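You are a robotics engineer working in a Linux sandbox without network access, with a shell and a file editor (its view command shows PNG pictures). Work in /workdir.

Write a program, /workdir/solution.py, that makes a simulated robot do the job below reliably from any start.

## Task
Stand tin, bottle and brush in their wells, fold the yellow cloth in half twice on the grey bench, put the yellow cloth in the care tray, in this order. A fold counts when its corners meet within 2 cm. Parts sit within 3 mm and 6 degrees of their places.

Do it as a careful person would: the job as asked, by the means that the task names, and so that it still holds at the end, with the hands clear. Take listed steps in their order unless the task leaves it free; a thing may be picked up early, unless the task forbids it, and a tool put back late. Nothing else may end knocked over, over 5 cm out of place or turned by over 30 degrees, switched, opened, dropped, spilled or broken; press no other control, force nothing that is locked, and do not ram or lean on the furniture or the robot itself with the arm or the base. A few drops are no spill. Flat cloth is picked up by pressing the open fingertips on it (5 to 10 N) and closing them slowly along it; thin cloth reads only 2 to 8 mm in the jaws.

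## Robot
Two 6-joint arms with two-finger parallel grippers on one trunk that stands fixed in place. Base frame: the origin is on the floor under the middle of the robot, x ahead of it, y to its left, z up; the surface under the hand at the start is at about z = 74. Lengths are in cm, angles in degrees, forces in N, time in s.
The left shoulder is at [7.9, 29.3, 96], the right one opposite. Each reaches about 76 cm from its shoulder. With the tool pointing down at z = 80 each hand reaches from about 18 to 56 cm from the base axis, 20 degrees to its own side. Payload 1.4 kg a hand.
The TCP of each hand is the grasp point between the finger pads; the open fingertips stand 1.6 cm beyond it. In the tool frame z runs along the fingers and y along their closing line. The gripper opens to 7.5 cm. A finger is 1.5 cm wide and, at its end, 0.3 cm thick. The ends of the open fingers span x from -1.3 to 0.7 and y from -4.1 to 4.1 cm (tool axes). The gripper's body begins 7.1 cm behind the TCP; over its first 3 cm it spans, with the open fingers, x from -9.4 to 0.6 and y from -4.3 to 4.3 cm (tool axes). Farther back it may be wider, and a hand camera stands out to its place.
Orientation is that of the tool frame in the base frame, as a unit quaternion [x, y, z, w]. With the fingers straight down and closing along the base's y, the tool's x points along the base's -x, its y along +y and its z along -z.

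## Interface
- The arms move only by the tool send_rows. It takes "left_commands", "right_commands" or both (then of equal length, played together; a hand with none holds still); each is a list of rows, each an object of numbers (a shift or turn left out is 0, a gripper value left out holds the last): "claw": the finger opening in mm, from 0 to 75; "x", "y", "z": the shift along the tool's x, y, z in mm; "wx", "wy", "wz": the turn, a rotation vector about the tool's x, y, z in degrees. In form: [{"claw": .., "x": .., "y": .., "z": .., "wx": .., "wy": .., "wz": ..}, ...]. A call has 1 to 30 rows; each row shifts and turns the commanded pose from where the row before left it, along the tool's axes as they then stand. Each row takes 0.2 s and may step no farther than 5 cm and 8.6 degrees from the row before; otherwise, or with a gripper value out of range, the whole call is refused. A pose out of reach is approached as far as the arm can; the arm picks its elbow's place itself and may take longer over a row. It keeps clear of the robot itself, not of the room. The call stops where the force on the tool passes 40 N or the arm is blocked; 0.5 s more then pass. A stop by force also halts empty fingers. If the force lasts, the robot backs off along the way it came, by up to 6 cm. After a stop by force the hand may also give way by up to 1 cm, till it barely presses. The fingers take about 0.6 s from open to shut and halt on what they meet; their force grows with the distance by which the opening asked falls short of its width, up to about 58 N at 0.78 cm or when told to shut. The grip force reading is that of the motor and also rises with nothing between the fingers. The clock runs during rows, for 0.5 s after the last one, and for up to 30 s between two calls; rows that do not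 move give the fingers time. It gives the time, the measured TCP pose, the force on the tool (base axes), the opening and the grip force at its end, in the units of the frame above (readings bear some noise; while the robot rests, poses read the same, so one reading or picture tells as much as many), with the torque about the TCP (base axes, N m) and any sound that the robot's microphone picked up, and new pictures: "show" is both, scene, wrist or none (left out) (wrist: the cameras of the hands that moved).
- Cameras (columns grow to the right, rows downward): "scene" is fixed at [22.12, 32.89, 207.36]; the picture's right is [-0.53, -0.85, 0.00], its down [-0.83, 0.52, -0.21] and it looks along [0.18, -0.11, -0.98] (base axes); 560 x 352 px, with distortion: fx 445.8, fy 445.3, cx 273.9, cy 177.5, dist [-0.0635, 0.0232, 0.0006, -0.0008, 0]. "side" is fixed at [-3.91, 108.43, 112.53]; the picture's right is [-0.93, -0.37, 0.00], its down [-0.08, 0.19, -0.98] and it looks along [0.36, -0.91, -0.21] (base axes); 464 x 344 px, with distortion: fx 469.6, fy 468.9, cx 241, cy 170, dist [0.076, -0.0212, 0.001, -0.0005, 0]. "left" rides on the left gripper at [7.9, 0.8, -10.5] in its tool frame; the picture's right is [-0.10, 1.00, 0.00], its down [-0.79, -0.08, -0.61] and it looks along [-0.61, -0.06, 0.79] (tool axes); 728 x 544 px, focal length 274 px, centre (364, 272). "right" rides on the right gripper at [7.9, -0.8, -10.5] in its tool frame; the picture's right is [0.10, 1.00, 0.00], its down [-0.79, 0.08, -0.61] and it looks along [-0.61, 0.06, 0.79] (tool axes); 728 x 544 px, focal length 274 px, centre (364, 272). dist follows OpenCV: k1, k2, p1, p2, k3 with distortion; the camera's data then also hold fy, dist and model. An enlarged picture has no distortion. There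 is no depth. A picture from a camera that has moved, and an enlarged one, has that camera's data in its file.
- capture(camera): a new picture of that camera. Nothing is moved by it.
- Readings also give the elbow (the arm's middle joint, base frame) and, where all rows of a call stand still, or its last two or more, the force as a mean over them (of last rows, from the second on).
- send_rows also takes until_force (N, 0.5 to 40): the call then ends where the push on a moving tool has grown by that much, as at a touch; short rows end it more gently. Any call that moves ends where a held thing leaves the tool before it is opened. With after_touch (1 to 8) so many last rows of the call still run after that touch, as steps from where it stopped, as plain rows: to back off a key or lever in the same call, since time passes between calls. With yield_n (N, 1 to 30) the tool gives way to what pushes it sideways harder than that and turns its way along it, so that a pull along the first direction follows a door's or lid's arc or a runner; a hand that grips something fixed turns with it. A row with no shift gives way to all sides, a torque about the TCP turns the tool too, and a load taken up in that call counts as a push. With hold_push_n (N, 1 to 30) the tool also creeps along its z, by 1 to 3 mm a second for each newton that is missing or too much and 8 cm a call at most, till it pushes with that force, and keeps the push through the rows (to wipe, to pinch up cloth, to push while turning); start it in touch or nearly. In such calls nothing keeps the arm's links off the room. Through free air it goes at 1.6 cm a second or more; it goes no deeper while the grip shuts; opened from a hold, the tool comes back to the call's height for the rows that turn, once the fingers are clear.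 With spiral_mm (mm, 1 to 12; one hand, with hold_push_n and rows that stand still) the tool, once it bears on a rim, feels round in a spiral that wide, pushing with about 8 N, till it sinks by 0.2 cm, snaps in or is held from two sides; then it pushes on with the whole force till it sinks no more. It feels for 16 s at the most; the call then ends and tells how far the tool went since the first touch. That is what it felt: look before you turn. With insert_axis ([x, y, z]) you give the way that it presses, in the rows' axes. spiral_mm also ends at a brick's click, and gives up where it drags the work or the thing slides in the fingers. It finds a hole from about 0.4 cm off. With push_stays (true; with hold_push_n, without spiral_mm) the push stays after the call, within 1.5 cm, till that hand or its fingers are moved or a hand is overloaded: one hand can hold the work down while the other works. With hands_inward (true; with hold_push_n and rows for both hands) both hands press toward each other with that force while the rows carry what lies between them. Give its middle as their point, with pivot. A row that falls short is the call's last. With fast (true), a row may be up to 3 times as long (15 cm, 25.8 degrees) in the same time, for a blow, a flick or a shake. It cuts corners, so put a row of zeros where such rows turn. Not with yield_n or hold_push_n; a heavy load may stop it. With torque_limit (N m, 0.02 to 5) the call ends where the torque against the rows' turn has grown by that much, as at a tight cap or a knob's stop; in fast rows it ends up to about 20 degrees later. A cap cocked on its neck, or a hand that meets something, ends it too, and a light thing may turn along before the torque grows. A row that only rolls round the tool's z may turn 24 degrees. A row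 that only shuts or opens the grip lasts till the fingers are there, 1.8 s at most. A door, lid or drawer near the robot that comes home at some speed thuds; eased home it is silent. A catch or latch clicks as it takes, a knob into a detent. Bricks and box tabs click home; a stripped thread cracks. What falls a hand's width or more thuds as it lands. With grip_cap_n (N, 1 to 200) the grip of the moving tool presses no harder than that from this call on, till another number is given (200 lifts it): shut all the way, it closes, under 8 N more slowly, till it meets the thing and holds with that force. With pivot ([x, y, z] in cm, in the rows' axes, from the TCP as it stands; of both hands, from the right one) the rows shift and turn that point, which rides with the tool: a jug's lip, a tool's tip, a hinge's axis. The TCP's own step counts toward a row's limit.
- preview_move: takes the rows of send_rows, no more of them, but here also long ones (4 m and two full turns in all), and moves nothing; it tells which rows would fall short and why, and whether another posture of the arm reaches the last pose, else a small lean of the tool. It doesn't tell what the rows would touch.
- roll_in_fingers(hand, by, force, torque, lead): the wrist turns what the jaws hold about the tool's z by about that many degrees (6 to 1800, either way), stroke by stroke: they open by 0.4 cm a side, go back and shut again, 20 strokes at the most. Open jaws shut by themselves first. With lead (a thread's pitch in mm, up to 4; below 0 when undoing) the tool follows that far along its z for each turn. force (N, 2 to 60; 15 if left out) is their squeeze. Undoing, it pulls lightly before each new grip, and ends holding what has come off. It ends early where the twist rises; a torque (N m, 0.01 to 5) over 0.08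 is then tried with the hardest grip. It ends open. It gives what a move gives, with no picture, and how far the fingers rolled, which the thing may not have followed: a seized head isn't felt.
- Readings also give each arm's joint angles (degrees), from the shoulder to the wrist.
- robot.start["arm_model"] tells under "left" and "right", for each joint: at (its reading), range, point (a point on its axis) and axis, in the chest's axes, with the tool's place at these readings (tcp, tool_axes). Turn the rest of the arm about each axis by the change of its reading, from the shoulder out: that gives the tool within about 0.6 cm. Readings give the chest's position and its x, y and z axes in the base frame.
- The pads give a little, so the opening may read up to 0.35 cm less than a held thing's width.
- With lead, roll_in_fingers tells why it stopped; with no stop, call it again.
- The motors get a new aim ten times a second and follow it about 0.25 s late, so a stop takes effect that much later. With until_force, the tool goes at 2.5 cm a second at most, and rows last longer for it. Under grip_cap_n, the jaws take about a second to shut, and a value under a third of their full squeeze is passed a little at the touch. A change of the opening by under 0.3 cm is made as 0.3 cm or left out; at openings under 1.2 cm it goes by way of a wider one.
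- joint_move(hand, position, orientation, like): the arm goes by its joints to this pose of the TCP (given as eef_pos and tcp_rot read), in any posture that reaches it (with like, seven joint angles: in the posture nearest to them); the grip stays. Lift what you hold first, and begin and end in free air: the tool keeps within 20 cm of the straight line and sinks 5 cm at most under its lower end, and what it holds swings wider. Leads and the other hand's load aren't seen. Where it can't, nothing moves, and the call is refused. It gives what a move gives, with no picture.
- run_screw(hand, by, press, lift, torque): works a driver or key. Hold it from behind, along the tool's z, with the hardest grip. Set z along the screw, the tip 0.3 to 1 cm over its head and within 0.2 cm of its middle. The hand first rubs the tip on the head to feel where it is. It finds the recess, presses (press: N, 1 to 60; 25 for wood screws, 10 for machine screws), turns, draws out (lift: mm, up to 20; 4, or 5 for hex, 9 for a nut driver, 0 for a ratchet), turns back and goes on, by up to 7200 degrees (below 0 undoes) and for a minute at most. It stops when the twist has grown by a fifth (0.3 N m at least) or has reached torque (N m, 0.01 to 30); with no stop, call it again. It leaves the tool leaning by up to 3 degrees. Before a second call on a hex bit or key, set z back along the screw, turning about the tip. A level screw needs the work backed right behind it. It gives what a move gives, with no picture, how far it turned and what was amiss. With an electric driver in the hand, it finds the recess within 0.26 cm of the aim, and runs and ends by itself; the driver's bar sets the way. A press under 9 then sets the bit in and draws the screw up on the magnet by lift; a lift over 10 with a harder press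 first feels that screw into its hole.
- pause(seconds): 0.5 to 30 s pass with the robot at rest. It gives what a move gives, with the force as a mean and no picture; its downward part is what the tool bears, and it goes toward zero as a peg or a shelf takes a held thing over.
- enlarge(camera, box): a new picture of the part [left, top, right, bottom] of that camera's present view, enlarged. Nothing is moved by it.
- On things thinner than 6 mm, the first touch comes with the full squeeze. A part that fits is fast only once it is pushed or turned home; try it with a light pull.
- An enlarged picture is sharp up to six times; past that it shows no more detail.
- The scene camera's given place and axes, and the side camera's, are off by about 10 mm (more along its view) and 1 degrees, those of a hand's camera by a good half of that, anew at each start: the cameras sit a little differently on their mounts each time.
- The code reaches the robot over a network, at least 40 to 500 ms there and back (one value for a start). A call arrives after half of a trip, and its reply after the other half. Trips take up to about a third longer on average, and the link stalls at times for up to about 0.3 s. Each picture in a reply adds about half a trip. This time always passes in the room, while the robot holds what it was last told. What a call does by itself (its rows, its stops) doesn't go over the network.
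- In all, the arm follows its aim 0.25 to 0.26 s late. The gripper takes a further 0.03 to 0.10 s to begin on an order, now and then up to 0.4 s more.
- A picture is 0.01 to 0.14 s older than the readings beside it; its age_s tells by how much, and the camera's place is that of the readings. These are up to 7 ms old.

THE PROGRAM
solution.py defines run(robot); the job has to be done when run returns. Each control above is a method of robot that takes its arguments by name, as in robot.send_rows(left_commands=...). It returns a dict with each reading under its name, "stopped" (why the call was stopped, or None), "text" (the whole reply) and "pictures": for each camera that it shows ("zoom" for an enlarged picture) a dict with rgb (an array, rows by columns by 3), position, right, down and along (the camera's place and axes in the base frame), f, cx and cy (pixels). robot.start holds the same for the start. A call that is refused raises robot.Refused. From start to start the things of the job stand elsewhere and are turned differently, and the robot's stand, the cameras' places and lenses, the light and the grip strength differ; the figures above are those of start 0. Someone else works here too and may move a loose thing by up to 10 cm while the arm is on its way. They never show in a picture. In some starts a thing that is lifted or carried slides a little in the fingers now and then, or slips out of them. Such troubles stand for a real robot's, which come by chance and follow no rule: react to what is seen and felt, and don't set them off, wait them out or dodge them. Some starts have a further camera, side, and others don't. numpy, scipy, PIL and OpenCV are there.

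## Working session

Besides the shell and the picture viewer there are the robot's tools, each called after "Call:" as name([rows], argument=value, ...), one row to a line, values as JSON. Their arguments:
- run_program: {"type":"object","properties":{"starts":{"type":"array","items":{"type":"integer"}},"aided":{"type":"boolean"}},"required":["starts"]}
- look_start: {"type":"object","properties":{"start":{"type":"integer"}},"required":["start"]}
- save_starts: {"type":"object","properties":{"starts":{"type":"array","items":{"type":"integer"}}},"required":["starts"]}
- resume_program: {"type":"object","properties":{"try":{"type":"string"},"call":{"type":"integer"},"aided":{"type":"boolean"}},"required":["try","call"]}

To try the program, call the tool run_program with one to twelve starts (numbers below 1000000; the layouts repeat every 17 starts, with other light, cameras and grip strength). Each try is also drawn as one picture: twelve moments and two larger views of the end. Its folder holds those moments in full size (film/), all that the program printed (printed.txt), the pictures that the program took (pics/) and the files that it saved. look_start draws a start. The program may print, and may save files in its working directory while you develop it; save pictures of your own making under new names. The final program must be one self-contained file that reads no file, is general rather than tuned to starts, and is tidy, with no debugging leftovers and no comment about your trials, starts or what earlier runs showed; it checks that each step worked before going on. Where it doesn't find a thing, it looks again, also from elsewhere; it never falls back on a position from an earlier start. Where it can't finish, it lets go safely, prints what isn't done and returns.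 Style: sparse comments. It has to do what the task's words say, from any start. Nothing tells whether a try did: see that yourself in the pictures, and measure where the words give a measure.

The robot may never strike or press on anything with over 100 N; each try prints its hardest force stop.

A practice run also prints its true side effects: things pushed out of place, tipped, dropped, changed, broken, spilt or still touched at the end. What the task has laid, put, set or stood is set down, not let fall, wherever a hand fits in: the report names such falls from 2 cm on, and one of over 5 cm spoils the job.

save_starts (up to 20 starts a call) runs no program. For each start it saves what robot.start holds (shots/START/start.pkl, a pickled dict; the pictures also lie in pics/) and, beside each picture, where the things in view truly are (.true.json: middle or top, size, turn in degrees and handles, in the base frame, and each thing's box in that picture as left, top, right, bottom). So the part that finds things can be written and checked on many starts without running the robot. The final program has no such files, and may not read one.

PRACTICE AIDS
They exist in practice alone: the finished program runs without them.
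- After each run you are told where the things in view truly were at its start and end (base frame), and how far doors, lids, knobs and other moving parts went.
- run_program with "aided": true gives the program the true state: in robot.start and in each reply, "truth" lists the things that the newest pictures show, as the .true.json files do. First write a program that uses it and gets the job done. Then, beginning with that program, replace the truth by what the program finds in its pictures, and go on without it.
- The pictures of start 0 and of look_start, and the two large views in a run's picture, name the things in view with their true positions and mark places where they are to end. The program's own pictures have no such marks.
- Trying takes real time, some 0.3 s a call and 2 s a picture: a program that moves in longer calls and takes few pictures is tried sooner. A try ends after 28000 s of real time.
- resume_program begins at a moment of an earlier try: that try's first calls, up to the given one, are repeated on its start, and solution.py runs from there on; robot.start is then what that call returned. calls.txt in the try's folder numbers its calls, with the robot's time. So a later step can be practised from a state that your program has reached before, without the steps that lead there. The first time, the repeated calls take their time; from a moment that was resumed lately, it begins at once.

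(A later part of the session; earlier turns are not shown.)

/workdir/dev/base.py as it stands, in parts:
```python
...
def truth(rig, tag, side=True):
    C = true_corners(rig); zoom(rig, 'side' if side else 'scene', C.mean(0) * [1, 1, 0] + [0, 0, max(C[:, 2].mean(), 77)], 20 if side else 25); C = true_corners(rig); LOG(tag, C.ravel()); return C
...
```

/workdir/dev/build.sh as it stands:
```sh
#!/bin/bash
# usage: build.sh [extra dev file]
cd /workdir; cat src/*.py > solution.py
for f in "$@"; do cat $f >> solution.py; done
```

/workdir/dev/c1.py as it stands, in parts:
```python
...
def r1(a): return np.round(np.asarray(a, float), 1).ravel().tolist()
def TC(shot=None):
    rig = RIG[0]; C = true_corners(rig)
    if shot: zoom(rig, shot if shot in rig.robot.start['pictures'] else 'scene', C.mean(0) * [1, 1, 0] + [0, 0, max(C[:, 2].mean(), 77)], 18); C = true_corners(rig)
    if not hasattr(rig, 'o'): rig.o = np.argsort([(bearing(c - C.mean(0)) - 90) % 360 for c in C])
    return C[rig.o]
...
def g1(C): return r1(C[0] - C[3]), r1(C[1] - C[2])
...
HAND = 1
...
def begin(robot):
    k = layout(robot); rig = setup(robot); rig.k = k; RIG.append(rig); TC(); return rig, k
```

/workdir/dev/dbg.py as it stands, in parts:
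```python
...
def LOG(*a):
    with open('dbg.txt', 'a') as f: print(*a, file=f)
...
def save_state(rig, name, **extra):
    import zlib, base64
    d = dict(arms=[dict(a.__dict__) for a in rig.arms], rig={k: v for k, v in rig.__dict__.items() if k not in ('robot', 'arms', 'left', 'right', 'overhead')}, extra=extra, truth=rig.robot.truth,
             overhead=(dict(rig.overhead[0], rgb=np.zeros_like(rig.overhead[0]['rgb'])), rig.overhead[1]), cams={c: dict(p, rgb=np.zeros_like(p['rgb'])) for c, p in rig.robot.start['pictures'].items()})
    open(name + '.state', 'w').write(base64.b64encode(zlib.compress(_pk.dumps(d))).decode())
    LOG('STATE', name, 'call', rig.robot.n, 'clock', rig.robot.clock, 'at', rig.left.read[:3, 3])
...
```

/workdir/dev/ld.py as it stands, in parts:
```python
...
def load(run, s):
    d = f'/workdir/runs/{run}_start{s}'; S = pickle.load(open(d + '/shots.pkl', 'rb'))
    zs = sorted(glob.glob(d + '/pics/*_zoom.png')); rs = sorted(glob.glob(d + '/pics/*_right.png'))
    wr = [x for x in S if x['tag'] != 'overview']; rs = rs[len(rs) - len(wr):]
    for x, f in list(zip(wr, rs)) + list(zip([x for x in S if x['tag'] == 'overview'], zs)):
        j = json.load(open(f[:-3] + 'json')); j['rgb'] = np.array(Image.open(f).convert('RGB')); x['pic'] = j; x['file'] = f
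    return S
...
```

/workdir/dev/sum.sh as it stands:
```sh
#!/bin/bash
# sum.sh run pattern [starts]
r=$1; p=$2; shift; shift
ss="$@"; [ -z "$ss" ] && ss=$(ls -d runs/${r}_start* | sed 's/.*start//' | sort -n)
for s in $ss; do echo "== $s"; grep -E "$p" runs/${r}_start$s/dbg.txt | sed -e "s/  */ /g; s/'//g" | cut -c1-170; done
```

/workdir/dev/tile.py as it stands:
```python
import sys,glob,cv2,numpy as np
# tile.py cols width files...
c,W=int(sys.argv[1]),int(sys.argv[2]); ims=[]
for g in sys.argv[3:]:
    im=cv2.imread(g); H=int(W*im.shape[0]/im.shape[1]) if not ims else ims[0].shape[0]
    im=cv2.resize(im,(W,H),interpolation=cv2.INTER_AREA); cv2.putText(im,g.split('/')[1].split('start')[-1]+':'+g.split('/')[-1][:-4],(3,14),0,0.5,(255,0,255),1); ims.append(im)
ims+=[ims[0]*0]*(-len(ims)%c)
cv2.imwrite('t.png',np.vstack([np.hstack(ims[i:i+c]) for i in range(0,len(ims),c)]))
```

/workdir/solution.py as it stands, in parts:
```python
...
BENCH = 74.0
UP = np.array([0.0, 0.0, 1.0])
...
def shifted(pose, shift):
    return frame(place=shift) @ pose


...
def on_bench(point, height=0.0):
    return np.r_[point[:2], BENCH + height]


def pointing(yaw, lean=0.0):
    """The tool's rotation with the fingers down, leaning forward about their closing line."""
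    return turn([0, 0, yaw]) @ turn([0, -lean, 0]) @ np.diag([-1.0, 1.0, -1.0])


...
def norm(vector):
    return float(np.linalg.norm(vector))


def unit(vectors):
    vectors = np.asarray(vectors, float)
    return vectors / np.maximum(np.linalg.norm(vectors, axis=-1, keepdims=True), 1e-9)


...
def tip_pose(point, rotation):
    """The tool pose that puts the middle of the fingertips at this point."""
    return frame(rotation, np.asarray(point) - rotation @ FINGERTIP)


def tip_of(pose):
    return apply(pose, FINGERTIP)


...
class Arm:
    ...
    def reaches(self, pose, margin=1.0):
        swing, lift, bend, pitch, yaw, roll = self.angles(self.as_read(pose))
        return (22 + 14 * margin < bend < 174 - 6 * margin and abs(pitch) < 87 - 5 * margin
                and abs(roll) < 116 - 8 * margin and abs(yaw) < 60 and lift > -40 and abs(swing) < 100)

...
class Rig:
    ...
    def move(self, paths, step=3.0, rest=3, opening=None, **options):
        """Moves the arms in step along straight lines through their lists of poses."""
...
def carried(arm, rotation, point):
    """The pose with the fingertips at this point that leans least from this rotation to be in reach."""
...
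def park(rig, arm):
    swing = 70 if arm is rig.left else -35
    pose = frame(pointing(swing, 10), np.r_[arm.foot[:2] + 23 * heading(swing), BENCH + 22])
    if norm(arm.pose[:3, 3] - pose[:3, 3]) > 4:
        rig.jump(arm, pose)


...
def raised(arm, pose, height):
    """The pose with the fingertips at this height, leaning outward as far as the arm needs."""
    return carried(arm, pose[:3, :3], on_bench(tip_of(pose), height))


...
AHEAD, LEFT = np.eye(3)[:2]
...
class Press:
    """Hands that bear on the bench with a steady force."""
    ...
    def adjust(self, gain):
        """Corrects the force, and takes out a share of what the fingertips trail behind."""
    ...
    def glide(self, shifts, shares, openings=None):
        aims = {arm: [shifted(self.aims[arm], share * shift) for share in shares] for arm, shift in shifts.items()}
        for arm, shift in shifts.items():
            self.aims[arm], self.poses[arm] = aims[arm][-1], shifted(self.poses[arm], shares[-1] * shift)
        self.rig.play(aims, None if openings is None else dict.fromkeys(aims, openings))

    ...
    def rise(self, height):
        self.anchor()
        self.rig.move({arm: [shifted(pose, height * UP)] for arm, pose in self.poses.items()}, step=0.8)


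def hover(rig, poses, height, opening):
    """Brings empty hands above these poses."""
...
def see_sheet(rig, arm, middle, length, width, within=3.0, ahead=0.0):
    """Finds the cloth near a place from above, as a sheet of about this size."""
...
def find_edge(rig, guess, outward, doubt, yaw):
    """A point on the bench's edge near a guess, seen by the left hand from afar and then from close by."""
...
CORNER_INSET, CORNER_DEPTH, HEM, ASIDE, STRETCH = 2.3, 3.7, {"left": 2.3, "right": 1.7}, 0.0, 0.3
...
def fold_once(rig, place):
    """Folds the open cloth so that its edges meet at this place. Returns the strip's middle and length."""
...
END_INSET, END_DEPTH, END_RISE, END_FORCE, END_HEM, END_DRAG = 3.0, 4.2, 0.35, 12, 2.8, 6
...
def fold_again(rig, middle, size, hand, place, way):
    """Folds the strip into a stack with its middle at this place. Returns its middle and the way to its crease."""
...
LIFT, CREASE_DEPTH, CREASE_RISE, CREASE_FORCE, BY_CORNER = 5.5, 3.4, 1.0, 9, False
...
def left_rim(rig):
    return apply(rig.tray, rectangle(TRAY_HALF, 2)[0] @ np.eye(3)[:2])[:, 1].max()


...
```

```bash
cd /workdir && dev/sum.sh 040 '^(V|LAY_|LANDED|UNFIN|TAKE_EDGE)' | sed -e 's/[][(),{}:]//g' | tr -d "'" | cut -c1-900; python3 - <<'E'
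import json
d=json.load(open('shots/0/pics/000_scene.true.json')) if __import__('os').path.exists('shots/0/pics/000_scene.true.json') else None
print([t for t in (d if isinstance(d,list) else d.get('things',d)) if 'cloth' in str(t)[:60]])
E
```

```text
== 0
V 1 -90 False 3
LAY_IN_TWO True -0.8 -0.6 0.4 0.5 0.3 0.5
TAKE_EDGE True 0.43 from tip -2.1 -4.2 1.6 -1.5 -2.1 -0.3
LANDED 8.3 3.2 free 1.2 -2.0 0.2 dir -90
LAY_IN_FOUR hT 1.6 -1.8 0.0 hB 1.8 0.5 0.3 fT 2.0 -1.5 0.1 max 2.5 dir -119
UNFINISHED the right hand cannot look at the cloth
== 1
V -1 0 True 3
LAY_IN_TWO True -0.2 0.2 0.4 0.2 0.7 0.7
TAKE_EDGE True 0.39 from tip -1.7 -2.1 1.1 -0.1 -2.1 0.1
LANDED -2.2 -6.3 free 2.3 -7.8 1.0 dir 0
LAY_IN_FOUR hT 3.1 -7.3 0.4 hB 3.6 -6.5 0.2 fT 2.1 -8.2 0.4 max 8.5 dir 25
UNFINISHED the cloth is out of the right arms reach
== 2
V -1 -45 False 3
LAY_IN_TWO True -1.9 -0.5 0.1 -1.7 1.9 2.0
TAKE_EDGE True 0.55 from tip -2.5 -3.5 1.1 -1.5 -2.0 -0.3
UNFINISHED a place is out of the left arms reach
== 3
V 1 -90 True 3
LAY_IN_TWO True -0.7 -0.3 0.2 0.3 0.4 0.7
TAKE_EDGE True 0.42 from tip -1.6 -3.7 0.9 -0.9 -2.0 -0.1
LANDED 2.8 0.1 free 0.6 -0.2 -0.1 dir -90
LAY_IN_FOUR hT -0.0 -0.6 0.3 hB 0.6 1.4 0.1 fT 0.6 -0.2 -0.2 max 2.1 dir -95
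TAKE_EDGE True 0.22 hT 0.0 -0.2 0.1 hB -0.0 2.2 0.1 fT 0.6 -0.2 0.0 max 2.5
LAY_IN_TRAY hT 0.0 0.2 0.2 hB 0.1 2.7 0.2 fT 0.5 -1.0 0.0 max 3.7 at -6.3 13.2 0.9
== 4
V 1 -90 False 6
LAY_IN_TWO True -1.0 -0.6 0.0 0.3 0.3 0.7
TAKE_EDGE True 0.38 from tip -4.0 -4.4 -1.2 -3.6 -3.3 -1.0
LANDED 3.6 0.6 free 6.4 4.0 0.0 dir -90
LAY_IN_FOUR hT 0.0 0.0 0.1 hB 0.1 1.0 0.1 fT 6.6 3.8 0.0 max 7.6 dir -91
TAKE_EDGE True 0.83 hT 1.4 -2.1 0.0 hB 0.8 0.5 0.4 fT 6.5 3.8 0.0 max 7.9
LAY_IN_TRAY hT 2.6 -3.5 -0.2 hB 1.7 -0.3 0.1 fT 0.3 -0.4 -0.2 max 4.4 at -5.7 15.5 0.8
== 5
V -1 0 True 6
LAY_IN_TWO True -0.2 0.1 0.1 0.0 0.8 0.5
TAKE_EDGE True 0.5 from tip -2.5 -4.5 0.2 -3.3 -4.5 -0.4
LANDED 1.5 -1.5 free 2.2 -2.9 1.1 dir 0
LAY_IN_FOUR hT 2.7 -1.5 0.4 hB 2.2 -2.1 0.1 fT 2.1 -3.4 -0.1 max 4.0 dir -3
TAKE_EDGE True 0.4 hT 2.9 -2.6 0.4 hB 2.6 -3.0 0.1 fT 1.7 -3.5 -0.1 max 4.0
LAY_IN_TRAY hT 1.6 -4.5 -0.4 hB 1.8 -3.7 -0.2 fT 0.9 -4.2 -0.4 max 4.8 at -5.7 11.6 0.8
== 6
V -1 -45 False 6
LAY_IN_TWO True -0.7 0.0 0.4 0.1 0.8 0.5
TAKE_EDGE True 0.58 from tip -3.0 -4.8 -0.7 -3.3 -3.9 -0.9
UNFINISHED a place is out of the left arms reach
== 7
V 1 -90 True 6
LAY_IN_TWO True -1.8 -0.2 0.0 1.3 -0.4 0.3
TAKE_EDGE True 0.79 from tip -3.2 -3.7 -2.3 -3.3 -2.6 -2.4
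LANDED 3.5 2.6 free 6.0 3.9 0.0 dir -90
LAY_IN_FOUR hT 1.9 3.8 0.5 hB 1.8 4.0 0.7 fT 5.6 4.5 0.0 max 7.1 dir -97
TAKE_EDGE True 0.32 hT 1.5 3.6 0.3 hB 1.4 3.8 0.5 fT 5.2 4.8 0.0 max 7.1
LAY_IN_TRAY hT 1.9 2.2 0.1 hB 1.8 2.3 0.3 fT 0.0 -0.4 -0.2 max 3.3 at -3.3 11.9 1.0
== 8
V 1 -90 False 4.5
LAY_IN_TWO True -1.1 -0.6 0.1 0.3 0.2 0.6
TAKE_EDGE True 0.41 from tip -2.7 -3.8 2.0 -1.7 -1.9 -0.1
LANDED 7.7 2.6 free 1.4 -1.2 0.1 dir -90
LAY_IN_FOUR hT -1.1 0.6 0.3 hB -0.8 3.1 0.0 fT 1.6 -1.1 0.1 max 4.9 dir -95
TAKE_EDGE True 0.32 hT -0.4 0.3 0.2 hB -1.1 2.4 0.1 fT 1.9 -0.5 0.2 max 4.2
LAY_IN_TRAY hT -0.4 0.4 0.2 hB -0.4 2.5 0.4 fT 0.6 -0.5 -0.1 max 3.2 at -7.9 13.2 1.0
== 9
V -1 0 True 4.5
LAY_IN_TWO True -0.1 0.6 0.5 -0.1 1.1 0.8
TAKE_EDGE True 0.27 from tip -3.1 -2.4 -1.0 -2.8 -1.1 -0.4
LANDED -1.6 -8.6 free -0.3 -3.2 1.3 dir 0
UNFINISHED the strips free end was not seen
== 10
V -1 -45 False 4.5
LAY_IN_TWO True -0.4 0.1 0.3 -0.6 1.1 0.3
TAKE_EDGE True 0.32 from tip -1.8 -3.8 2.1 -2.0 -3.5 -0.2
LANDED -5.0 -2.7 free 2.2 -6.0 1.2 dir -45
UNFINISHED the strips free end was not seen
== 11
V -1 0 True 4.5
LAY_IN_TWO True -1.5 0.0 -0.2 -0.2 0.6 0.3
TAKE_EDGE True 0.42 from tip -2.7 -4.2 0.1 -2.3 -3.3 -0.6
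LANDED -2.8 -5.6 free 5.9 -6.1 0.0 dir 0
LAY_IN_FOUR hT 3.3 -4.6 0.5 hB 3.3 -4.5 0.3 fT 5.9 -6.3 0.0 max 8.7 dir 3
TAKE_EDGE True 0.26 hT 2.9 -4.9 0.4 hB 3.0 -4.6 0.3 fT 5.4 -6.8 0.0 max 8.7
LAY_IN_TRAY hT 4.5 -0.8 0.2 hB 4.5 -0.4 0.2 fT 3.0 -2.3 2.9 max 4.8 at -1.8 15.8 1.5
[{'name': 'yellow cloth', 'centre': [41.6, 27.6, 74.1], 'corners': [[53.9, 10.4, 74.1], [58.4, 40.3, 74.1], [28.5, 45.5, 74.1], [23.9, 15.6, 74.1]], 'top_z': 74.2, 'own_corners': [[28.5, 45.5, 74.1], [23.9, 15.6, 74.1], [53.9, 10.4, 74.1], [58.4, 40.3, 74.1]], 'lies_open': 1.0, 'box': [184, 156, 298, 289]}]
```

```bash
cd /workdir && cat > dev/y3.py <<'E'
def dab_pose(rig, point, height):
    for arm in ((rig.left, rig.right) if point[1] > left_rim(rig) + 11 else (rig.right, rig.left)):
        for lean in range(0, 41, 5):
            P = tip_pose(on_bench(point, height), pointing(0, lean))
            if arm.reaches(P, 0.5) and arm.reaches(shifted(P, 4 * UP), 0.5): return arm, P
    return None, None
def state(rig, tag, shot=None):
    C = TC(shot); t = rig.robot.truth['yellow cloth']; LOG('S', tag, g1(C), 'top %.1f' % (t['top_z'] - 74), 'open', t.get('lies_open'), 'at', r1(C[0][:2]))
def iron(rig, strip, mode, inside):
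    a, b = strip.corners[3] - inside * strip.far, strip.corners[2] - inside * strip.far
    way = unit(b - a); L = norm(b - a)
    if mode == 'dab':
        spots = [a + s * way for s in np.arange(2.0, L - 1.5, 1.9)]; spots = [p for k, p in enumerate(spots) if k % 4 < 2]
        for arm in rig.arms:
            Ps = [P for A, P in (dab_pose(rig, p, 0) for p in spots) if A is arm]
            if not Ps: continue
            park(rig, rig.right if arm is rig.left else rig.left)
            hover(rig, {arm: Ps[0]}, 4, 3.5)
            for P in Ps:
                rig.move({arm: [shifted(P, 3.2 * UP), shifted(P, -0.6 * UP)]}, step=1.5, rest=2); LOG('dab', arm.force[2], tip_of(arm.pose)[2] - BENCH)
                rig.move({arm: [shifted(P, 3.2 * UP)]}, step=1.5, rest=0)
            rig.move({arm: [raised(arm, arm.pose, 9)]})
    if mode == 'slide':
        for arm, s0, s1 in ((rig.left, L * 0.62, 0.3), (rig.right, L * 0.66, L - 0.3)):
            park(rig, rig.right if arm is rig.left else rig.left)
            far = max((a + s0 * way, a + s1 * way), key=lambda p: norm(p - arm.foot))
            R = carried(arm, pointing(0, 10), far)[:3, :3]; P = tip_pose(a + s0 * way, R)
            hover(rig, {arm: P}, 4, 0); p = Press(rig, {arm: P}, 5); n = int(abs(s1 - s0) / 4) + 1
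            for _ in range(n): p.adjust(0.5); p.glide({arm: (s1 - s0) / n * way}, (0.25, 0.5, 0.75, 1, 1))
            p.rise(8)
    park(rig, rig.right); park(rig, rig.left)
@guarded
def run(robot):
    global ASIDE, HAND, END_INSET, BY_CORNER, END_DRAG
    rig, k = begin(robot); ASIDE = 0.5
    mode, inside = [('dab', 0.6), ('slide', 0.6), ('dab', 1.5), ('slide', 1.5)][k % 4]; END_INSET = 3; END_DRAG = (6, 12, 12)[k // 4]
    LOG('V', mode, inside, END_DRAG)
    x = max(find_edge(rig, on_bench([27, 22]), -AHEAD, 12, -70)[0] + 5, 30)
    middle, size = fold_once(rig, on_bench([x, max(left_rim(rig) + 4, -3) + 15]))
    park(rig, rig.right); strip = see_sheet(rig, rig.left, middle, size, size / 2, 4.0); state(rig, 'before', 'scene')
    iron(rig, strip, mode, inside); state(rig, 'ironed', 'scene'); TC('side')
    strip = see_sheet(rig, rig.left, middle, size, size / 2, 4.0)
    save_state(rig, 'ironed', middle=middle, size=size, x=x)
    way = -LEFT
    middle, way = fold_again(rig, strip.middle, size, 1, on_bench([x + 7.5, max(left_rim(rig) + 4, -4) + 7.5]), way)
    park(rig, rig.left); TC('scene')
E
dev/build.sh dev/dbg.py dev/c1.py dev/y3.py && python3 -c "import ast;ast.parse(open('solution.py').read())"; sed -n '/def fold_again/,/^# ---.*tray/p' runs/038_start8/solution.py | head -5; grep -n "^def " runs/038_start8/solution.py | sed -n '60,100p'
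```

```text
def fold_again(rig, middle, size, crease):
    """Folds the strip so that its crease lies near this y. Returns the stack's middle and its crease's side."""
    park(rig, rig.right)
    for attempt in range(4):
        strip = see_sheet(rig, rig.left, middle, size, size / 2, 4.0)
935:def raised(arm, pose, height):
940:def go_above(rig, arm, pose):
950:def pick_up(rig, part, parts):
976:def holds(arm, part):
980:def in_well(part, pose, tray):
987:def is_seated(part, pose, tray):
993:def tray_behind(rig, view, part, pose, parts):
1001:def upright_at(rig, part, held, place, fixed):
1012:def carry(rig, part, held, goals):
1032:def lower_into_well(rig, part, held, parts):
1064:def let_part_go(rig, part):
1072:def put_back(rig, part, held):
1084:def try_to_seat(rig, part, parts):
1113:def stand_in_well(rig, part, parts):
1127:def outlines(view, mask, blocked, z):
1144:def cloth_patches(view, height=0.15):
1148:def cloth_outline(view, height=0.15):
1152:def fit_side(outline, start, end, width):
1171:def crossing(first, second):
1176:def bench_edge(view, start, end, width):
1183:def cloth_corner(view, guess, outward, radius, height=0.15):
1268:def hover(rig, poses, height, opening):
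1279:def look_at(rig, arm, points, yaw=0.0, lowest=14):
1292:def see_sheet(rig, arm, middle, length, width, within=3.0, ahead=0.0):
1304:def find_edge(rig, guess, outward, doubt, yaw):
1317:def find_cloth(rig):
1332:def slide_cloth(rig, sheet, place):
1350:def scoop_pose(arm, edge, inward, yaw, depth, thickness, leans):
1361:def let_cloth_go(rig, inward, opening=4.0):
1379:def take_corners(rig, corners):
1405:def lay_in_two(rig, poses, place, size):
1441:def fold_once(rig, place):
1461:def slanted(point, way, slant, lean=0.0):
1466:def take_edge(rig, arm, sheet, inset, depth, rise, force):
1487:def lay_in_four(rig, strip, crease):
1516:def let_end_go(rig, arm, way):
1526:def UNHOOKED(rig):
1530:def fold_again(rig, middle, size, crease):
1546:def lay_in_tray(rig, middle, right, size):
1566:def left_rim(rig):
1570:def do_cloth(rig):
```

Call:
run_program(starts=[0,1,2,3,4,5,6,7,8,9,10,11], aided=true)

```text
start 0: the program ran to its end; ended at 281 s after 214 calls; force stops 0; side effects: none; picture: runs/041_start0/film.png
truly, at the start (base frame, cm): green wax tin middle [28.4, 0.7, 75.2], turned -108.0 degrees; wooden polishing brush middle [29.3, -17.4, 75.4], turned 47.0 degrees; leather cream bottle middle [30.2, -25.4, 77.4], turned -87.0 degrees; yellow cloth middle [41.6, 27.6, 74.1], its own corners [[28.5, 45.5, 74.1], [23.9, 15.6, 74.1], [53.9, 10.4, 74.1], [58.4, 40.3, 74.1]], 100% lying open; grey bench top [63.8, 0.3, 74.0], turned -90.0 degrees; care tray top [47.5, -7.0, 74.6], turned -90.0 degrees; wooden care tray middle [47.5, -14.2, 75.2], turned -90.0 degrees
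truly, at the end (base frame, cm): green wax tin middle [28.4, 0.7, 75.2], turned -108.0 degrees; wooden polishing brush middle [29.3, -17.4, 75.4], turned 47.0 degrees; leather cream bottle middle [30.2, -25.4, 77.4], turned -87.0 degrees; yellow cloth middle [39.5, 14.7, 75.4], its own corners [[32.8, 22.0, 75.1], [37.9, 14.9, 74.2], [33.5, 21.0, 74.1], [34.4, 22.6, 75.2]], 28% lying open; grey bench top [63.8, 0.3, 74.0], turned -90.0 degrees; care tray top [47.5, -7.0, 74.6], turned -90.0 degrees; wooden care tray middle [47.5, -14.2, 75.2], turned -90.0 degrees

start 1: the program ran to its end; ended at 264 s after 184 calls; force stops 0; side effects: none; picture: runs/041_start1/film.png
truly, at the start (base frame, cm): green wax tin middle [38.7, -9.0, 75.2], turned -86.0 degrees; wooden polishing brush middle [40.3, -30.0, 75.4], turned 2.0 degrees; leather cream bottle middle [38.3, -39.3, 77.4], turned -66.0 degrees; yellow cloth middle [53.2, 15.3, 74.1], its own corners [[37.3, 30.7, 74.1], [37.8, 0.5, 74.1], [68.2, 0.4, 74.1], [67.6, 30.7, 74.1]], 100% lying open; grey bench top [73.7, -9.7, 74.0], turned -90.0 degrees; care tray top [57.5, -17.0, 74.6], turned -90.0 degrees; wooden care tray middle [57.5, -24.2, 75.2], turned -90.0 degrees
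truly, at the end (base frame, cm): green wax tin middle [38.7, -9.0, 75.2], turned -86.0 degrees; wooden polishing brush middle [40.3, -30.0, 75.4], turned 2.0 degrees; leather cream bottle middle [38.3, -39.3, 77.4], turned -66.0 degrees; yellow cloth middle [42.8, 6.3, 75.7], its own corners [[35.8, 14.2, 74.1], [45.4, 10.2, 74.1], [36.9, 14.8, 74.1], [37.4, 13.4, 74.3]], 25% lying open; grey bench top [73.7, -9.7, 74.0], turned -90.0 degrees; care tray top [57.5, -17.0, 74.6], turned -90.0 degrees; glue brush middle [14.2, 70.6, 76.3], turned -170.0 degrees; white charger middle [27.7, 81.8, 86.6], turned -90.0 degrees; glue-caked board middle [-8.3, 79.6, 77.0], turned -179.0 degrees; wooden care tray middle [57.5, -24.2, 75.2], turned -90.0 degrees

start 2: the program ran to its end; ended at 290 s after 187 calls; force stops 0; side effects: none; picture: runs/041_start2/film.png
truly, at the start (base frame, cm): green wax tin middle [35.9, -5.9, 75.2], turned -87.0 degrees; wooden polishing brush middle [34.9, -18.1, 75.4], turned 150.0 degrees; leather cream bottle middle [33.8, -34.1, 77.4], turned -108.0 degrees; yellow cloth middle [53.1, 21.5, 74.1], its own corners [[38.0, 37.8, 74.1], [36.9, 7.5, 74.1], [67.3, 5.8, 74.1], [68.4, 36.1, 74.1]], 100% lying open; grey bench top [68.7, -4.7, 74.0], turned -90.0 degrees; care tray top [52.5, -12.0, 74.6], turned -90.0 degrees; wooden care tray middle [52.5, -19.2, 75.2], turned -90.0 degrees
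truly, at the end (base frame, cm): green wax tin middle [35.9, -5.9, 75.2], turned -87.0 degrees; wooden polishing brush middle [34.9, -18.1, 75.4], turned 150.0 degrees; leather cream bottle middle [33.8, -34.1, 77.4], turned -108.0 degrees; yellow cloth middle [38.9, 12.7, 75.8], its own corners [[33.5, 20.9, 74.1], [34.9, 15.4, 74.1], [34.2, 21.8, 74.1], [35.2, 20.2, 74.2]], 23% lying open; grey bench top [68.7, -4.7, 74.0], turned -90.0 degrees; care tray top [52.5, -12.0, 74.6], turned -90.0 degrees; glue brush middle [9.2, 75.6, 76.3], turned -170.0 degrees; white charger middle [22.7, 86.8, 86.6], turned -90.0 degrees; wooden care tray middle [52.5, -19.2, 75.2], turned -90.0 degrees
truly, parts that move: brown mailer right front ear turns from 90 (shut) to 0 (open) degrees: -0 at the start, -0 to -0 on the way, -0 at the end; brown mailer front wall turns from 90 (shut) to 0 (open) degrees: 0 at the start, 0 to 0 on the way, 0 at the end

start 3: the program ran to its end; ended at 299 s after 197 calls; force stops 0; side effects: none; picture: runs/041_start3/film.png
truly, at the start (base frame, cm): green wax tin middle [37.1, -15.5, 75.2], turned -101.0 degrees; wooden polishing brush middle [39.1, -28.6, 75.4], turned -126.0 degrees; leather cream bottle middle [42.6, -36.1, 77.4], turned -73.0 degrees; yellow cloth middle [54.0, 18.8, 74.1], its own corners [[37.0, 33.1, 74.1], [39.7, 2.9, 74.1], [70.0, 5.0, 74.1], [67.3, 35.2, 74.1]], 100% lying open; grey bench top [73.7, -9.7, 74.0], turned -90.0 degrees; care tray top [57.5, -17.0, 74.6], turned -90.0 degrees; wooden care tray middle [57.5, -24.2, 75.2], turned -90.0 degrees
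truly, at the end (base frame, cm): green wax tin middle [37.1, -15.5, 75.2], turned -101.0 degrees; wooden polishing brush middle [39.1, -28.6, 75.4], turned -126.0 degrees; leather cream bottle middle [42.6, -36.1, 77.4], turned -73.0 degrees; yellow cloth middle [40.7, 12.0, 75.4], its own corners [[37.0, 21.1, 74.1], [44.8, 13.4, 74.1], [38.9, 23.2, 74.1], [38.9, 20.6, 74.3]], 25% lying open; grey bench top [73.7, -9.7, 74.0], turned -90.0 degrees; care tray top [57.5, -17.0, 74.6], turned -90.0 degrees; glue brush middle [14.2, 70.6, 76.3], turned -170.0 degrees; white charger middle [27.7, 81.8, 86.6], turned -90.0 degrees; crusted glue pot middle [-8.1, 79.6, 81.3], turned 180.0 degrees; glue-caked board middle [-8.3, 79.6, 77.0], turned -179.0 degrees; wooden care tray middle [57.5, -24.2, 75.2], turned -90.0 degrees

start 4: the program ran to its end; ended at 291 s after 186 calls; force stops 0; side effects: none; picture: runs/041_start4/film.png
truly, at the start (base frame, cm): green wax tin middle [39.8, -11.7, 75.2], turned -80.0 degrees; wooden polishing brush middle [40.3, -25.4, 75.4], turned -136.0 degrees; leather cream bottle middle [42.4, -36.7, 77.4], turned -73.0 degrees; yellow cloth middle [53.2, 19.4, 74.1], its own corners [[37.5, 35.1, 74.1], [37.6, 4.8, 74.1], [67.9, 4.3, 74.1], [67.9, 34.5, 74.1]], 100% lying open; grey bench top [73.7, -9.7, 74.0], turned -90.0 degrees; care tray top [57.5, -17.0, 74.6], turned -90.0 degrees; wooden care tray middle [57.5, -24.2, 75.2], turned -90.0 degrees
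truly, at the end (base frame, cm): green wax tin middle [39.8, -11.7, 75.2], turned -80.0 degrees; wooden polishing brush middle [40.3, -25.4, 75.4], turned -136.0 degrees; leather cream bottle middle [42.4, -36.7, 77.4], turned -73.0 degrees; yellow cloth middle [43.9, 7.8, 75.2], its own corners [[39.9, 17.7, 74.1], [39.6, 14.4, 74.1], [40.7, 17.8, 74.1], [41.3, 16.7, 74.3]], 25% lying open; grey bench top [73.7, -9.7, 74.0], turned -90.0 degrees; care tray top [57.5, -17.0, 74.6], turned -90.0 degrees; glue brush middle [14.2, 70.6, 76.3], turned -170.0 degrees; white charger middle [27.7, 81.8, 86.6], turned -90.0 degrees; crusted glue pot middle [-8.1, 79.6, 81.3], turned 180.0 degrees; wooden care tray middle [57.5, -24.2, 75.2], turned -90.0 degrees; glue-caked board middle [-8.3, 79.6, 77.0], turned -179.0 degrees

start 5: the program ran to its end; ended at 230 s after 169 calls; force stops 0; side effects: none; picture: runs/041_start5/film.png
truly, at the start (base frame, cm): green wax tin middle [39.3, -16.3, 75.2], turned -105.0 degrees; wooden polishing brush middle [40.0, -29.9, 75.4], turned 47.0 degrees; leather cream bottle middle [40.9, -39.4, 77.4], turned -84.0 degrees; yellow cloth middle [54.2, 11.4, 74.1], its own corners [[38.5, 27.0, 74.1], [38.6, -3.2, 74.1], [69.0, -3.7, 74.1], [68.9, 26.6, 74.1]], 100% lying open; grey bench top [73.7, -9.7, 74.0], turned -90.0 degrees; care tray top [57.5, -17.0, 74.6], turned -90.0 degrees
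truly, at the end (base frame, cm): green wax tin middle [39.3, -16.3, 75.2], turned -105.0 degrees; wooden polishing brush middle [40.0, -29.9, 75.4], turned 47.0 degrees; leather cream bottle middle [40.9, -39.4, 77.4], turned -84.0 degrees; yellow cloth middle [44.1, 7.7, 75.6], its own corners [[39.8, 15.5, 74.2], [39.0, 13.6, 74.1], [40.1, 16.3, 74.1], [42.0, 16.4, 74.1]], 21% lying open; grey bench top [73.7, -9.7, 74.0], turned -90.0 degrees; care tray top [57.5, -17.0, 74.6], turned -90.0 degrees; glue brush middle [14.2, 70.6, 76.3], turned -170.0 degrees; white charger middle [27.7, 81.8, 86.6], turned -90.0 degrees; crusted glue pot middle [-8.1, 79.6, 81.3], turned 180.0 degrees; glue-caked board middle [-8.3, 79.6, 77.0], turned -179.0 degrees

start 6: the program ran to its end; ended at 264 s after 177 calls; force stops 0; side effects: ck cloth is still touched; picture: runs/041_start6/film.png
truly, at the start (base frame, cm): green wax tin middle [35.3, -5.2, 75.2], turned -113.0 degrees; wooden polishing brush middle [34.1, -18.5, 75.4], turned -114.0 degrees; leather cream bottle middle [36.0, -28.0, 77.4], turned -86.0 degrees; yellow cloth middle [53.0, 25.0, 74.1], its own corners [[33.6, 35.8, 74.1], [42.0, 6.7, 74.1], [71.3, 14.5, 74.1], [63.0, 43.6, 74.1]], 100% lying open; grey bench top [68.8, 0.3, 74.0], turned -90.0 degrees; care tray top [52.5, -7.0, 74.6], turned -90.0 degrees; wooden care tray middle [52.5, -14.2, 75.2], turned -90.0 degrees
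truly, at the end (base frame, cm): green wax tin middle [35.3, -5.2, 75.2], turned -113.0 degrees; wooden polishing brush middle [34.1, -18.5, 75.4], turned -114.0 degrees; leather cream bottle middle [36.0, -28.0, 77.4], turned -86.0 degrees; yellow cloth middle [41.4, 13.8, 76.5], its own corners [[33.4, 15.9, 80.8], [44.0, 22.2, 74.4], [43.9, 24.1, 74.3], [33.0, 16.6, 81.3]], 20% lying open; grey bench top [68.8, 0.3, 74.0], turned -90.0 degrees; care tray top [52.5, -7.0, 74.6], turned -90.0 degrees; wooden care tray middle [52.5, -14.2, 75.2], turned -90.0 degrees; rolled leather strap middle [50.0, 30.3, 48.1], turned -90.0 degrees

start 7: the program ran to its end; ended at 258 s after 191 calls; force stops 0; side effects: none; picture: runs/041_start7/film.png
truly, at the start (base frame, cm): green wax tin middle [39.6, -16.5, 75.2], turned -90.0 degrees; wooden polishing brush middle [39.1, -28.1, 75.4], turned 129.0 degrees; leather cream bottle middle [39.2, -36.9, 77.4], turned -101.0 degrees; yellow cloth middle [55.9, 14.1, 74.1], its own corners [[36.8, 25.4, 74.1], [44.4, -3.9, 74.1], [74.0, 3.2, 74.1], [66.4, 32.5, 74.1]], 100% lying open; grey bench top [73.7, -9.7, 74.0], turned -90.0 degrees; care tray top [57.5, -17.0, 74.6], turned -90.0 degrees
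truly, at the end (base frame, cm): green wax tin middle [39.6, -16.5, 75.2], turned -90.0 degrees; wooden polishing brush middle [39.1, -28.1, 75.4], turned 129.0 degrees; leather cream bottle middle [39.2, -36.9, 77.4], turned -101.0 degrees; yellow cloth middle [47.9, 7.1, 75.1], its own corners [[45.0, 16.2, 74.5], [43.3, 7.8, 74.1], [44.6, 17.0, 74.2], [46.3, 14.6, 74.2]], 26% lying open; grey bench top [73.7, -9.7, 74.0], turned -90.0 degrees; care tray top [57.5, -17.0, 74.6], turned -90.0 degrees; glue brush middle [14.2, 70.6, 76.3], turned -170.0 degrees; white charger middle [27.7, 81.8, 86.6], turned -90.0 degrees; crusted glue pot middle [-8.1, 79.6, 81.3], turned 180.0 degrees; glue-caked board middle [-8.3, 79.6, 77.0], turned -179.0 degrees; wooden care tray middle [57.5, -24.2, 75.2], turned -90.0 degrees

start 8: the program ran to its end; ended at 267 s after 167 calls; force stops 0; side effects: none; picture: runs/041_start8/film.png
truly, at the start (base frame, cm): green wax tin middle [38.9, -13.2, 75.2], turned -73.0 degrees; wooden polishing brush middle [37.7, -28.7, 75.4], turned -7.0 degrees; leather cream bottle middle [41.9, -38.1, 77.4], turned -104.0 degrees; yellow cloth middle [50.4, 15.3, 74.1], its own corners [[33.3, 29.5, 74.1], [36.2, -0.6, 74.1], [66.5, 1.6, 74.1], [63.7, 31.7, 74.1]], 100% lying open; grey bench top [73.7, -9.7, 74.0], turned -90.0 degrees; care tray top [57.5, -17.0, 74.6], turned -90.0 degrees; wooden care tray middle [57.5, -24.2, 75.2], turned -90.0 degrees
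truly, at the end (base frame, cm): green wax tin middle [38.9, -13.2, 75.2], turned -73.0 degrees; wooden polishing brush middle [37.7, -28.7, 75.4], turned -7.0 degrees; leather cream bottle middle [41.9, -38.1, 77.4], turned -104.0 degrees; yellow cloth middle [43.0, 10.7, 75.5], its own corners [[38.0, 19.5, 74.1], [46.5, 11.2, 74.1], [38.7, 20.5, 74.1], [39.3, 18.9, 74.3]], 22% lying open; grey bench top [73.7, -9.7, 74.0], turned -90.0 degrees; care tray top [57.5, -17.0, 74.6], turned -90.0 degrees

start 9: the program ran to its end; ended at 306 s after 185 calls; force stops 0; side effects: none; picture: runs/041_start9/film.png
truly, at the start (base frame, cm): green wax tin middle [27.8, -16.7, 75.2], turned -108.0 degrees; wooden polishing brush middle [30.3, -30.4, 75.4], turned 147.0 degrees; leather cream bottle middle [28.3, -40.7, 77.4], turned -88.0 degrees; yellow cloth middle [46.8, 11.5, 74.1], its own corners [[34.3, 29.8, 74.1], [28.7, 0.1, 74.1], [58.5, -6.1, 74.1], [64.0, 23.6, 74.1]], 100% lying open; grey bench top [63.7, -14.7, 74.0], turned -90.0 degrees; care tray top [47.5, -22.0, 74.6], turned -90.0 degrees; wooden care tray middle [47.5, -29.2, 75.2], turned -90.0 degrees
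truly, at the end (base frame, cm): green wax tin middle [27.8, -16.7, 75.2], turned -108.0 degrees; wooden polishing brush middle [30.3, -30.4, 75.4], turned 147.0 degrees; leather cream bottle middle [28.3, -40.7, 77.4], turned -88.0 degrees; yellow cloth middle [35.2, 8.7, 74.9], its own corners [[31.8, 18.4, 75.0], [30.9, 16.7, 74.2], [33.2, 18.7, 74.1], [33.0, 17.3, 74.3]], 25% lying open; grey bench top [63.7, -14.7, 74.0], turned -90.0 degrees; care tray top [47.5, -22.0, 74.6], turned -90.0 degrees; glue brush middle [4.2, 65.6, 76.3], turned -170.0 degrees; wooden care tray middle [47.5, -29.2, 75.2], turned -90.0 degrees; crusted glue pot middle [-18.1, 74.6, 81.3], turned 180.0 degrees; thread spool middle [15.4, 93.3, 79.6], turned 180.0 degrees; glue-caked board middle [-18.3, 74.6, 77.0], turned -179.0 degrees

start 10: the program ran to its end; ended at 287 s after 192 calls; force stops 0; side effects: none; picture: runs/041_start10/film.png
truly, at the start (base frame, cm): green wax tin middle [32.2, -11.1, 75.2], turned -94.0 degrees; wooden polishing brush middle [33.9, -24.1, 75.4], turned 65.0 degrees; leather cream bottle middle [33.9, -32.2, 77.4], turned -118.0 degrees; yellow cloth middle [47.7, 21.5, 74.1], its own corners [[38.1, 41.4, 74.1], [28.2, 12.8, 74.1], [56.7, 2.4, 74.1], [66.6, 31.0, 74.1]], 100% lying open; grey bench top [68.7, -4.7, 74.0], turned -90.0 degrees; care tray top [52.5, -12.0, 74.6], turned -90.0 degrees; wooden care tray middle [52.5, -19.2, 75.2], turned -90.0 degrees
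truly, at the end (base frame, cm): green wax tin middle [32.2, -11.1, 75.2], turned -94.0 degrees; wooden polishing brush middle [33.9, -24.1, 75.4], turned 65.0 degrees; leather cream bottle middle [33.9, -32.2, 77.4], turned -118.0 degrees; yellow cloth middle [42.4, 10.6, 75.8], its own corners [[36.5, 16.9, 74.7], [39.3, 11.7, 74.1], [35.9, 16.8, 74.1], [38.5, 16.8, 74.2]], 22% lying open; grey bench top [68.7, -4.7, 74.0], turned -90.0 degrees; care tray top [52.5, -12.0, 74.6], turned -90.0 degrees; wooden care tray middle [52.5, -19.2, 75.2], turned -90.0 degrees
truly, parts that move: brown mailer front wall turns from 90 (shut) to 0 (open) degrees: 0 at the start, 0 to 0 on the way, 0 at the end

start 11: the program ran to its end; ended at 286 s after 191 calls; force stops 0; side effects: none; picture: runs/041_start11/film.png
truly, at the start (base frame, cm): green wax tin middle [40.8, -14.8, 75.2], turned -110.0 degrees; wooden polishing brush middle [39.9, -28.7, 75.4], turned -38.0 degrees; leather cream bottle middle [39.5, -38.2, 77.4], turned -64.0 degrees; yellow cloth middle [56.2, 13.7, 74.1], its own corners [[39.7, 28.5, 74.1], [41.4, -1.7, 74.1], [71.8, -0.5, 74.1], [70.0, 29.7, 74.1]], 100% lying open; grey bench top [73.7, -9.7, 74.0], turned -90.0 degrees; care tray top [57.5, -17.0, 74.6], turned -90.0 degrees; wooden care tray middle [57.5, -24.2, 75.2], turned -90.0 degrees
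truly, at the end (base frame, cm): green wax tin middle [40.8, -14.8, 75.2], turned -110.0 degrees; wooden polishing brush middle [39.9, -28.7, 75.4], turned -38.0 degrees; leather cream bottle middle [39.5, -38.2, 77.4], turned -64.0 degrees; yellow cloth middle [45.7, 5.5, 75.1], its own corners [[41.8, 14.5, 74.6], [43.1, 11.1, 74.1], [43.3, 15.1, 74.1], [43.8, 13.8, 74.3]], 26% lying open; grey bench top [73.7, -9.7, 74.0], turned -90.0 degrees; care tray top [57.5, -17.0, 74.6], turned -90.0 degrees; glue brush middle [14.2, 70.6, 76.3], turned -170.0 degrees; white charger middle [27.7, 81.8, 86.6], turned -90.0 degrees; crusted glue pot middle [-8.1, 79.6, 81.3], turned 180.0 degrees; glue-caked board middle [-8.3, 79.6, 77.0], turned -179.0 degrees; wooden care tray middle [57.5, -24.2, 75.2], turned -90.0 degrees
```

```bash
cd /workdir && dev/sum.sh 041 '^(V|S |LAY_IN_FOUR|LANDED|UNFIN)' | sed -e 's/[][(),{}:]//g' | tr -d "'" | cut -c1-900; grep -h '^dab' runs/041_start0/dbg.txt | head -4; cat dev/after.py dev/pick.py; ls runs/041_start4/pics | tr '\n' ' '
```

```text
== 0
V dab 0.6 6
S before -0.0 0.3 0.4 0.1 1.0 0.4 top 1.9 open 0.52 at 31.0 40.4
S ironed -0.3 0.5 0.2 0.1 0.9 0.4 top 1.7 open 0.52 at 30.7 39.9
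LANDED 2.6 -3.0 free 5.0 4.4 0.0 dir -90
LAY_IN_FOUR hT -1.0 -0.8 1.0 hB -1.7 0.8 1.1 fT 5.8 4.8 0.1 max 8.8 dir -94
== 1
V slide 0.6 6
S before -0.4 0.1 0.3 0.2 0.7 0.6 top 1.9 open 0.51 at 38.0 26.6
S ironed -0.4 0.0 0.3 -0.2 0.7 0.6 top 2.0 open 0.52 at 31.1 32.2
LANDED -0.8 0.9 free 3.5 9.1 0.0 dir -90
LAY_IN_FOUR hT 0.6 -1.1 0.0 hB 1.4 0.5 0.2 fT 4.3 8.7 0.0 max 10.4 dir -92
== 2
V dab 1.5 6
S before -0.4 -0.0 0.4 0.1 0.8 0.8 top 2.0 open 0.5 at 31.0 32.7
S ironed -0.5 0.2 0.4 0.3 0.7 0.7 top 2.0 open 0.5 at 31.5 32.8
LANDED 1.8 3.0 free 6.1 1.1 0.0 dir -90
LAY_IN_FOUR hT 1.0 -0.5 0.0 hB 1.4 1.2 0.1 fT 6.2 1.7 0.0 max 6.4 dir -99
== 3
V slide 1.5 6
S before -0.1 0.4 0.3 -0.1 1.0 0.7 top 1.9 open 0.52 at 38.7 27.4
S ironed -0.2 0.4 0.3 -0.3 1.0 0.7 top 1.9 open 0.52 at 34.5 34.8
LANDED 0.3 4.3 free 5.7 7.7 0.0 dir -90
LAY_IN_FOUR hT 2.6 -1.1 0.0 hB 2.5 0.8 0.2 fT 7.3 8.8 0.0 max 11.4 dir -109
== 4
V dab 0.6 12
S before -0.1 0.2 0.2 -0.0 1.0 0.7 top 2.0 open 0.52 at 35.2 29.1
S ironed 0.1 0.4 0.3 -0.1 1.0 0.7 top 2.0 open 0.52 at 35.3 28.8
LANDED 3.5 3.1 free 3.5 -0.7 0.0 dir -90
LAY_IN_FOUR hT 0.3 -0.8 0.0 hB 1.0 0.8 0.2 fT 3.6 -0.4 0.0 max 3.6 dir -100
== 5
V slide 0.6 12
S before 0.2 0.2 0.1 -0.2 1.0 0.6 top 1.9 open 0.52 at 39.5 29.6
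S ironed 0.1 0.3 0.1 -0.7 0.8 0.6 top 2.0 open 0.52 at 32.7 35.2
LANDED 3.4 2.8 free 2.5 -1.1 0.1 dir -90
LAY_IN_FOUR hT 0.8 -0.2 0.1 hB -0.3 1.9 0.0 fT 2.8 -0.8 0.0 max 4.1 dir -96
== 6
V dab 1.5 12
S before -0.6 0.0 0.2 0.4 0.7 0.7 top 2.0 open 0.52 at 32.7 36.4
S ironed -0.9 0.3 -0.2 0.4 0.7 0.7 top 2.0 open 0.52 at 32.4 36.7
LANDED 11.8 1.5 free 2.2 0.3 0.6 dir -90
UNFINISHED the strips free end was not seen
== 7
V slide 1.5 12
S before -1.3 0.3 0.0 -0.9 1.0 0.0 top 2.3 open 0.51 at 34.9 29.4
S ironed -1.1 -0.1 -0.5 -1.3 0.4 0.0 top 1.8 open 0.53 at 28.8 35.7
LANDED 7.6 3.0 free 8.9 -1.0 -0.1 dir -90
LAY_IN_FOUR hT 0.6 0.6 0.3 hB 1.7 2.4 0.0 fT 9.1 1.7 -0.1 max 9.3 dir -108
== 8
V dab 0.6 12
S before -0.3 0.1 0.3 -0.0 0.9 0.6 top 1.9 open 0.51 at 39.5 29.0
S ironed -0.1 0.5 0.4 -0.0 0.9 0.5 top 1.8 open 0.52 at 39.6 28.8
LANDED 0.9 4.8 free 7.4 8.5 0.0 dir -90
LAY_IN_FOUR hT 1.0 -0.7 0.0 hB 1.6 0.7 0.2 fT 9.0 8.2 0.0 max 12.1 dir -92
== 9
V slide 0.6 12
S before -0.3 0.2 0.3 -0.3 1.0 0.3 top 1.9 open 0.51 at 30.8 26.6
S ironed -0.4 0.2 0.3 -0.6 0.8 0.3 top 2.0 open 0.52 at 27.9 23.4
LANDED 4.4 3.1 free 2.4 -1.9 0.2 dir -90
LAY_IN_FOUR hT 1.0 -1.0 0.9 hB 1.3 0.6 0.2 fT 2.9 -0.9 0.1 max 3.0 dir -121
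== 10
V dab 1.5 12
S before -0.3 0.2 0.3 -0.2 0.8 0.7 top 2.1 open 0.51 at 32.4 31.2
S ironed -0.5 0.7 0.0 -0.1 0.8 0.7 top 2.1 open 0.52 at 32.2 31.6
LANDED 3.8 -0.8 free 5.1 3.4 -0.1 dir -90
LAY_IN_FOUR hT -0.0 0.6 0.6 hB 0.4 2.6 0.1 fT 5.6 2.5 0.0 max 6.1 dir -81
== 11
V slide 1.5 12
S before -0.3 0.2 0.3 0.2 0.8 0.6 top 2.0 open 0.51 at 37.8 26.5
S ironed -0.3 0.0 0.3 -0.2 0.8 0.6 top 2.0 open 0.52 at 32.5 35.0
LANDED 5.8 2.2 free 4.0 -0.1 0.0 dir -90
LAY_IN_FOUR hT 1.1 -1.2 0.5 hB 1.0 0.9 0.2 fT 3.8 1.2 0.0 max 4.0 dir -112
dab 6.6 0.35470098600613653
dab 7.0 0.41522235678056063
dab 6.9 0.3394940400368256
dab 6.7 0.3475491862444784
import sys,glob,re,cv2,numpy as np
# after.py run starts cam marker count cols width crop : pictures of a camera after the last log line that matches marker
run,starts,cam,marker,count,cols,w=sys.argv[1:8]; crop=[int(v) for v in sys.argv[8].split(',')] if len(sys.argv)>8 else None
ims=[]
for s in starts.split(','):
    d=f'runs/{run}_start{s}'; L=open(d+'/dbg.txt').read().split('\n')
    at=[i for i,l in enumerate(L) if re.match(marker,l)][0]
    key={'left':"capture.*'left'",'right':"capture.*'right'",'zoom':'enlarge'}[cam]
    n=sum(bool(re.match('  #\\d+ '+key,l)) for l in L[:at])
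    f=[g for g in sorted(glob.glob(d+f'/pics/*_{cam}.png')) if '/000_' not in g]
    for i in ([int(v) for v in count.split(',')] if ',' in count else range(int(count))):
        g=f[min(n+i,len(f)-1)]; im=cv2.imread(g)
        if crop: im=im[crop[1]:crop[3],crop[0]:crop[2]]
        W=int(w); H=int(W*im.shape[0]/im.shape[1]) if not ims else ims[0].shape[0]
        im=cv2.resize(im,(W,H),interpolation=cv2.INTER_AREA if W<im.shape[1] else cv2.INTER_CUBIC)
        cv2.putText(im,s+':'+g.split('/')[-1][:-4],(3,14),0,0.5,(255,0,255),1); ims.append(im)
c=int(cols); ims+=[ims[0]*0]*(-len(ims)%c)
cv2.imwrite('t.png',np.vstack([np.hstack(ims[i:i+c]) for i in range(0,len(ims),c)]))
import sys,glob,subprocess,re,cv2,numpy as np
# usage: pick.py run starts camera indexes cols width [crop l,t,r,b]
run,starts,cam,idx,cols,w=sys.argv[1:7]; crop=[int(v) for v in sys.argv[7].split(',')] if len(sys.argv)>7 else None
ims=[]
for s in starts.split(','):
    f=sorted(glob.glob(f'runs/{run}_start{s}/pics/*_{cam}.png'))
    for i in idx.split(','):
        try: g=f[int(i)]
        except IndexError: g=f[-1]
        im=cv2.imread(g)
        if crop: im=im[crop[1]:crop[3],crop[0]:crop[2]]
        W=int(w); H=int(W*im.shape[0]/im.shape[1]) if not ims else ims[0].shape[0]
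        im=cv2.resize(im,(W,H),interpolation=cv2.INTER_AREA if W<im.shape[1] else cv2.INTER_CUBIC)
        cv2.putText(im,s+':'+g.split('/')[-1][:-4],(3,14),0,0.5,(255,0,255),1); ims.append(im)
c=int(cols); ims+=[ims[0]*0]*(-len(ims)%c)
cv2.imwrite('t.png',np.vstack([np.hstack(ims[i:i+c]) for i in range(0,len(ims),c)]))
000_left.json 000_left.png 000_right.json 000_right.png 000_scene.json 000_scene.png 000_side.json 000_side.png 001_scene.json 001_scene.png 007_right.json 007_right.png 010_right.json 010_right.png 014_right.json 014_right.png 017_right.json 017_right.png 021_right.json 021_right.png 025_right.json 025_right.png 031_left.json 031_left.png 034_left.json 034_left.png 038_left.json 038_left.png 041_left.json 041_left.png 045_left.json 045_left.png 049_left.json 049_left.png 054_left.json 054_left.png 056_left.json 056_left.png 060_zoom.json 060_zoom.png 085_zoom.json 085_zoom.png 092_left.json 092_left.png 093_right.json 093_right.png 110_zoom.json 110_zoom.png 117_left.json 117_left.png 118_right.json 118_right.png 120_left.json 120_left.png 121_right.json 121_right.png 128_zoom.json 128_zoom.png 135_left.json 135_left.png 136_zoom.json 136_zoom.png 170_zoom.json 170_zoom.png 171_zoom.json 171_zoom.png 176_left.json 176_left.png 178_left.json 178_left.png 184_left.json 184_left.png 202_zoom.json 202_zoom.png 209_left.json 209_left.png 211_left.json 211_left.png 213_left.json 213_left.png 218_zoom.json 218_zoom.png 219_zoom.json 219_zoom.png 222_zoom.json 222_zoom.png 
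```

```bash
cd /workdir && python3 dev/tile.py 2 600 runs/041_start4/pics/{170_zoom,171_zoom,176_left,184_left,209_left,218_zoom}.png
```

```text
(no output)
```

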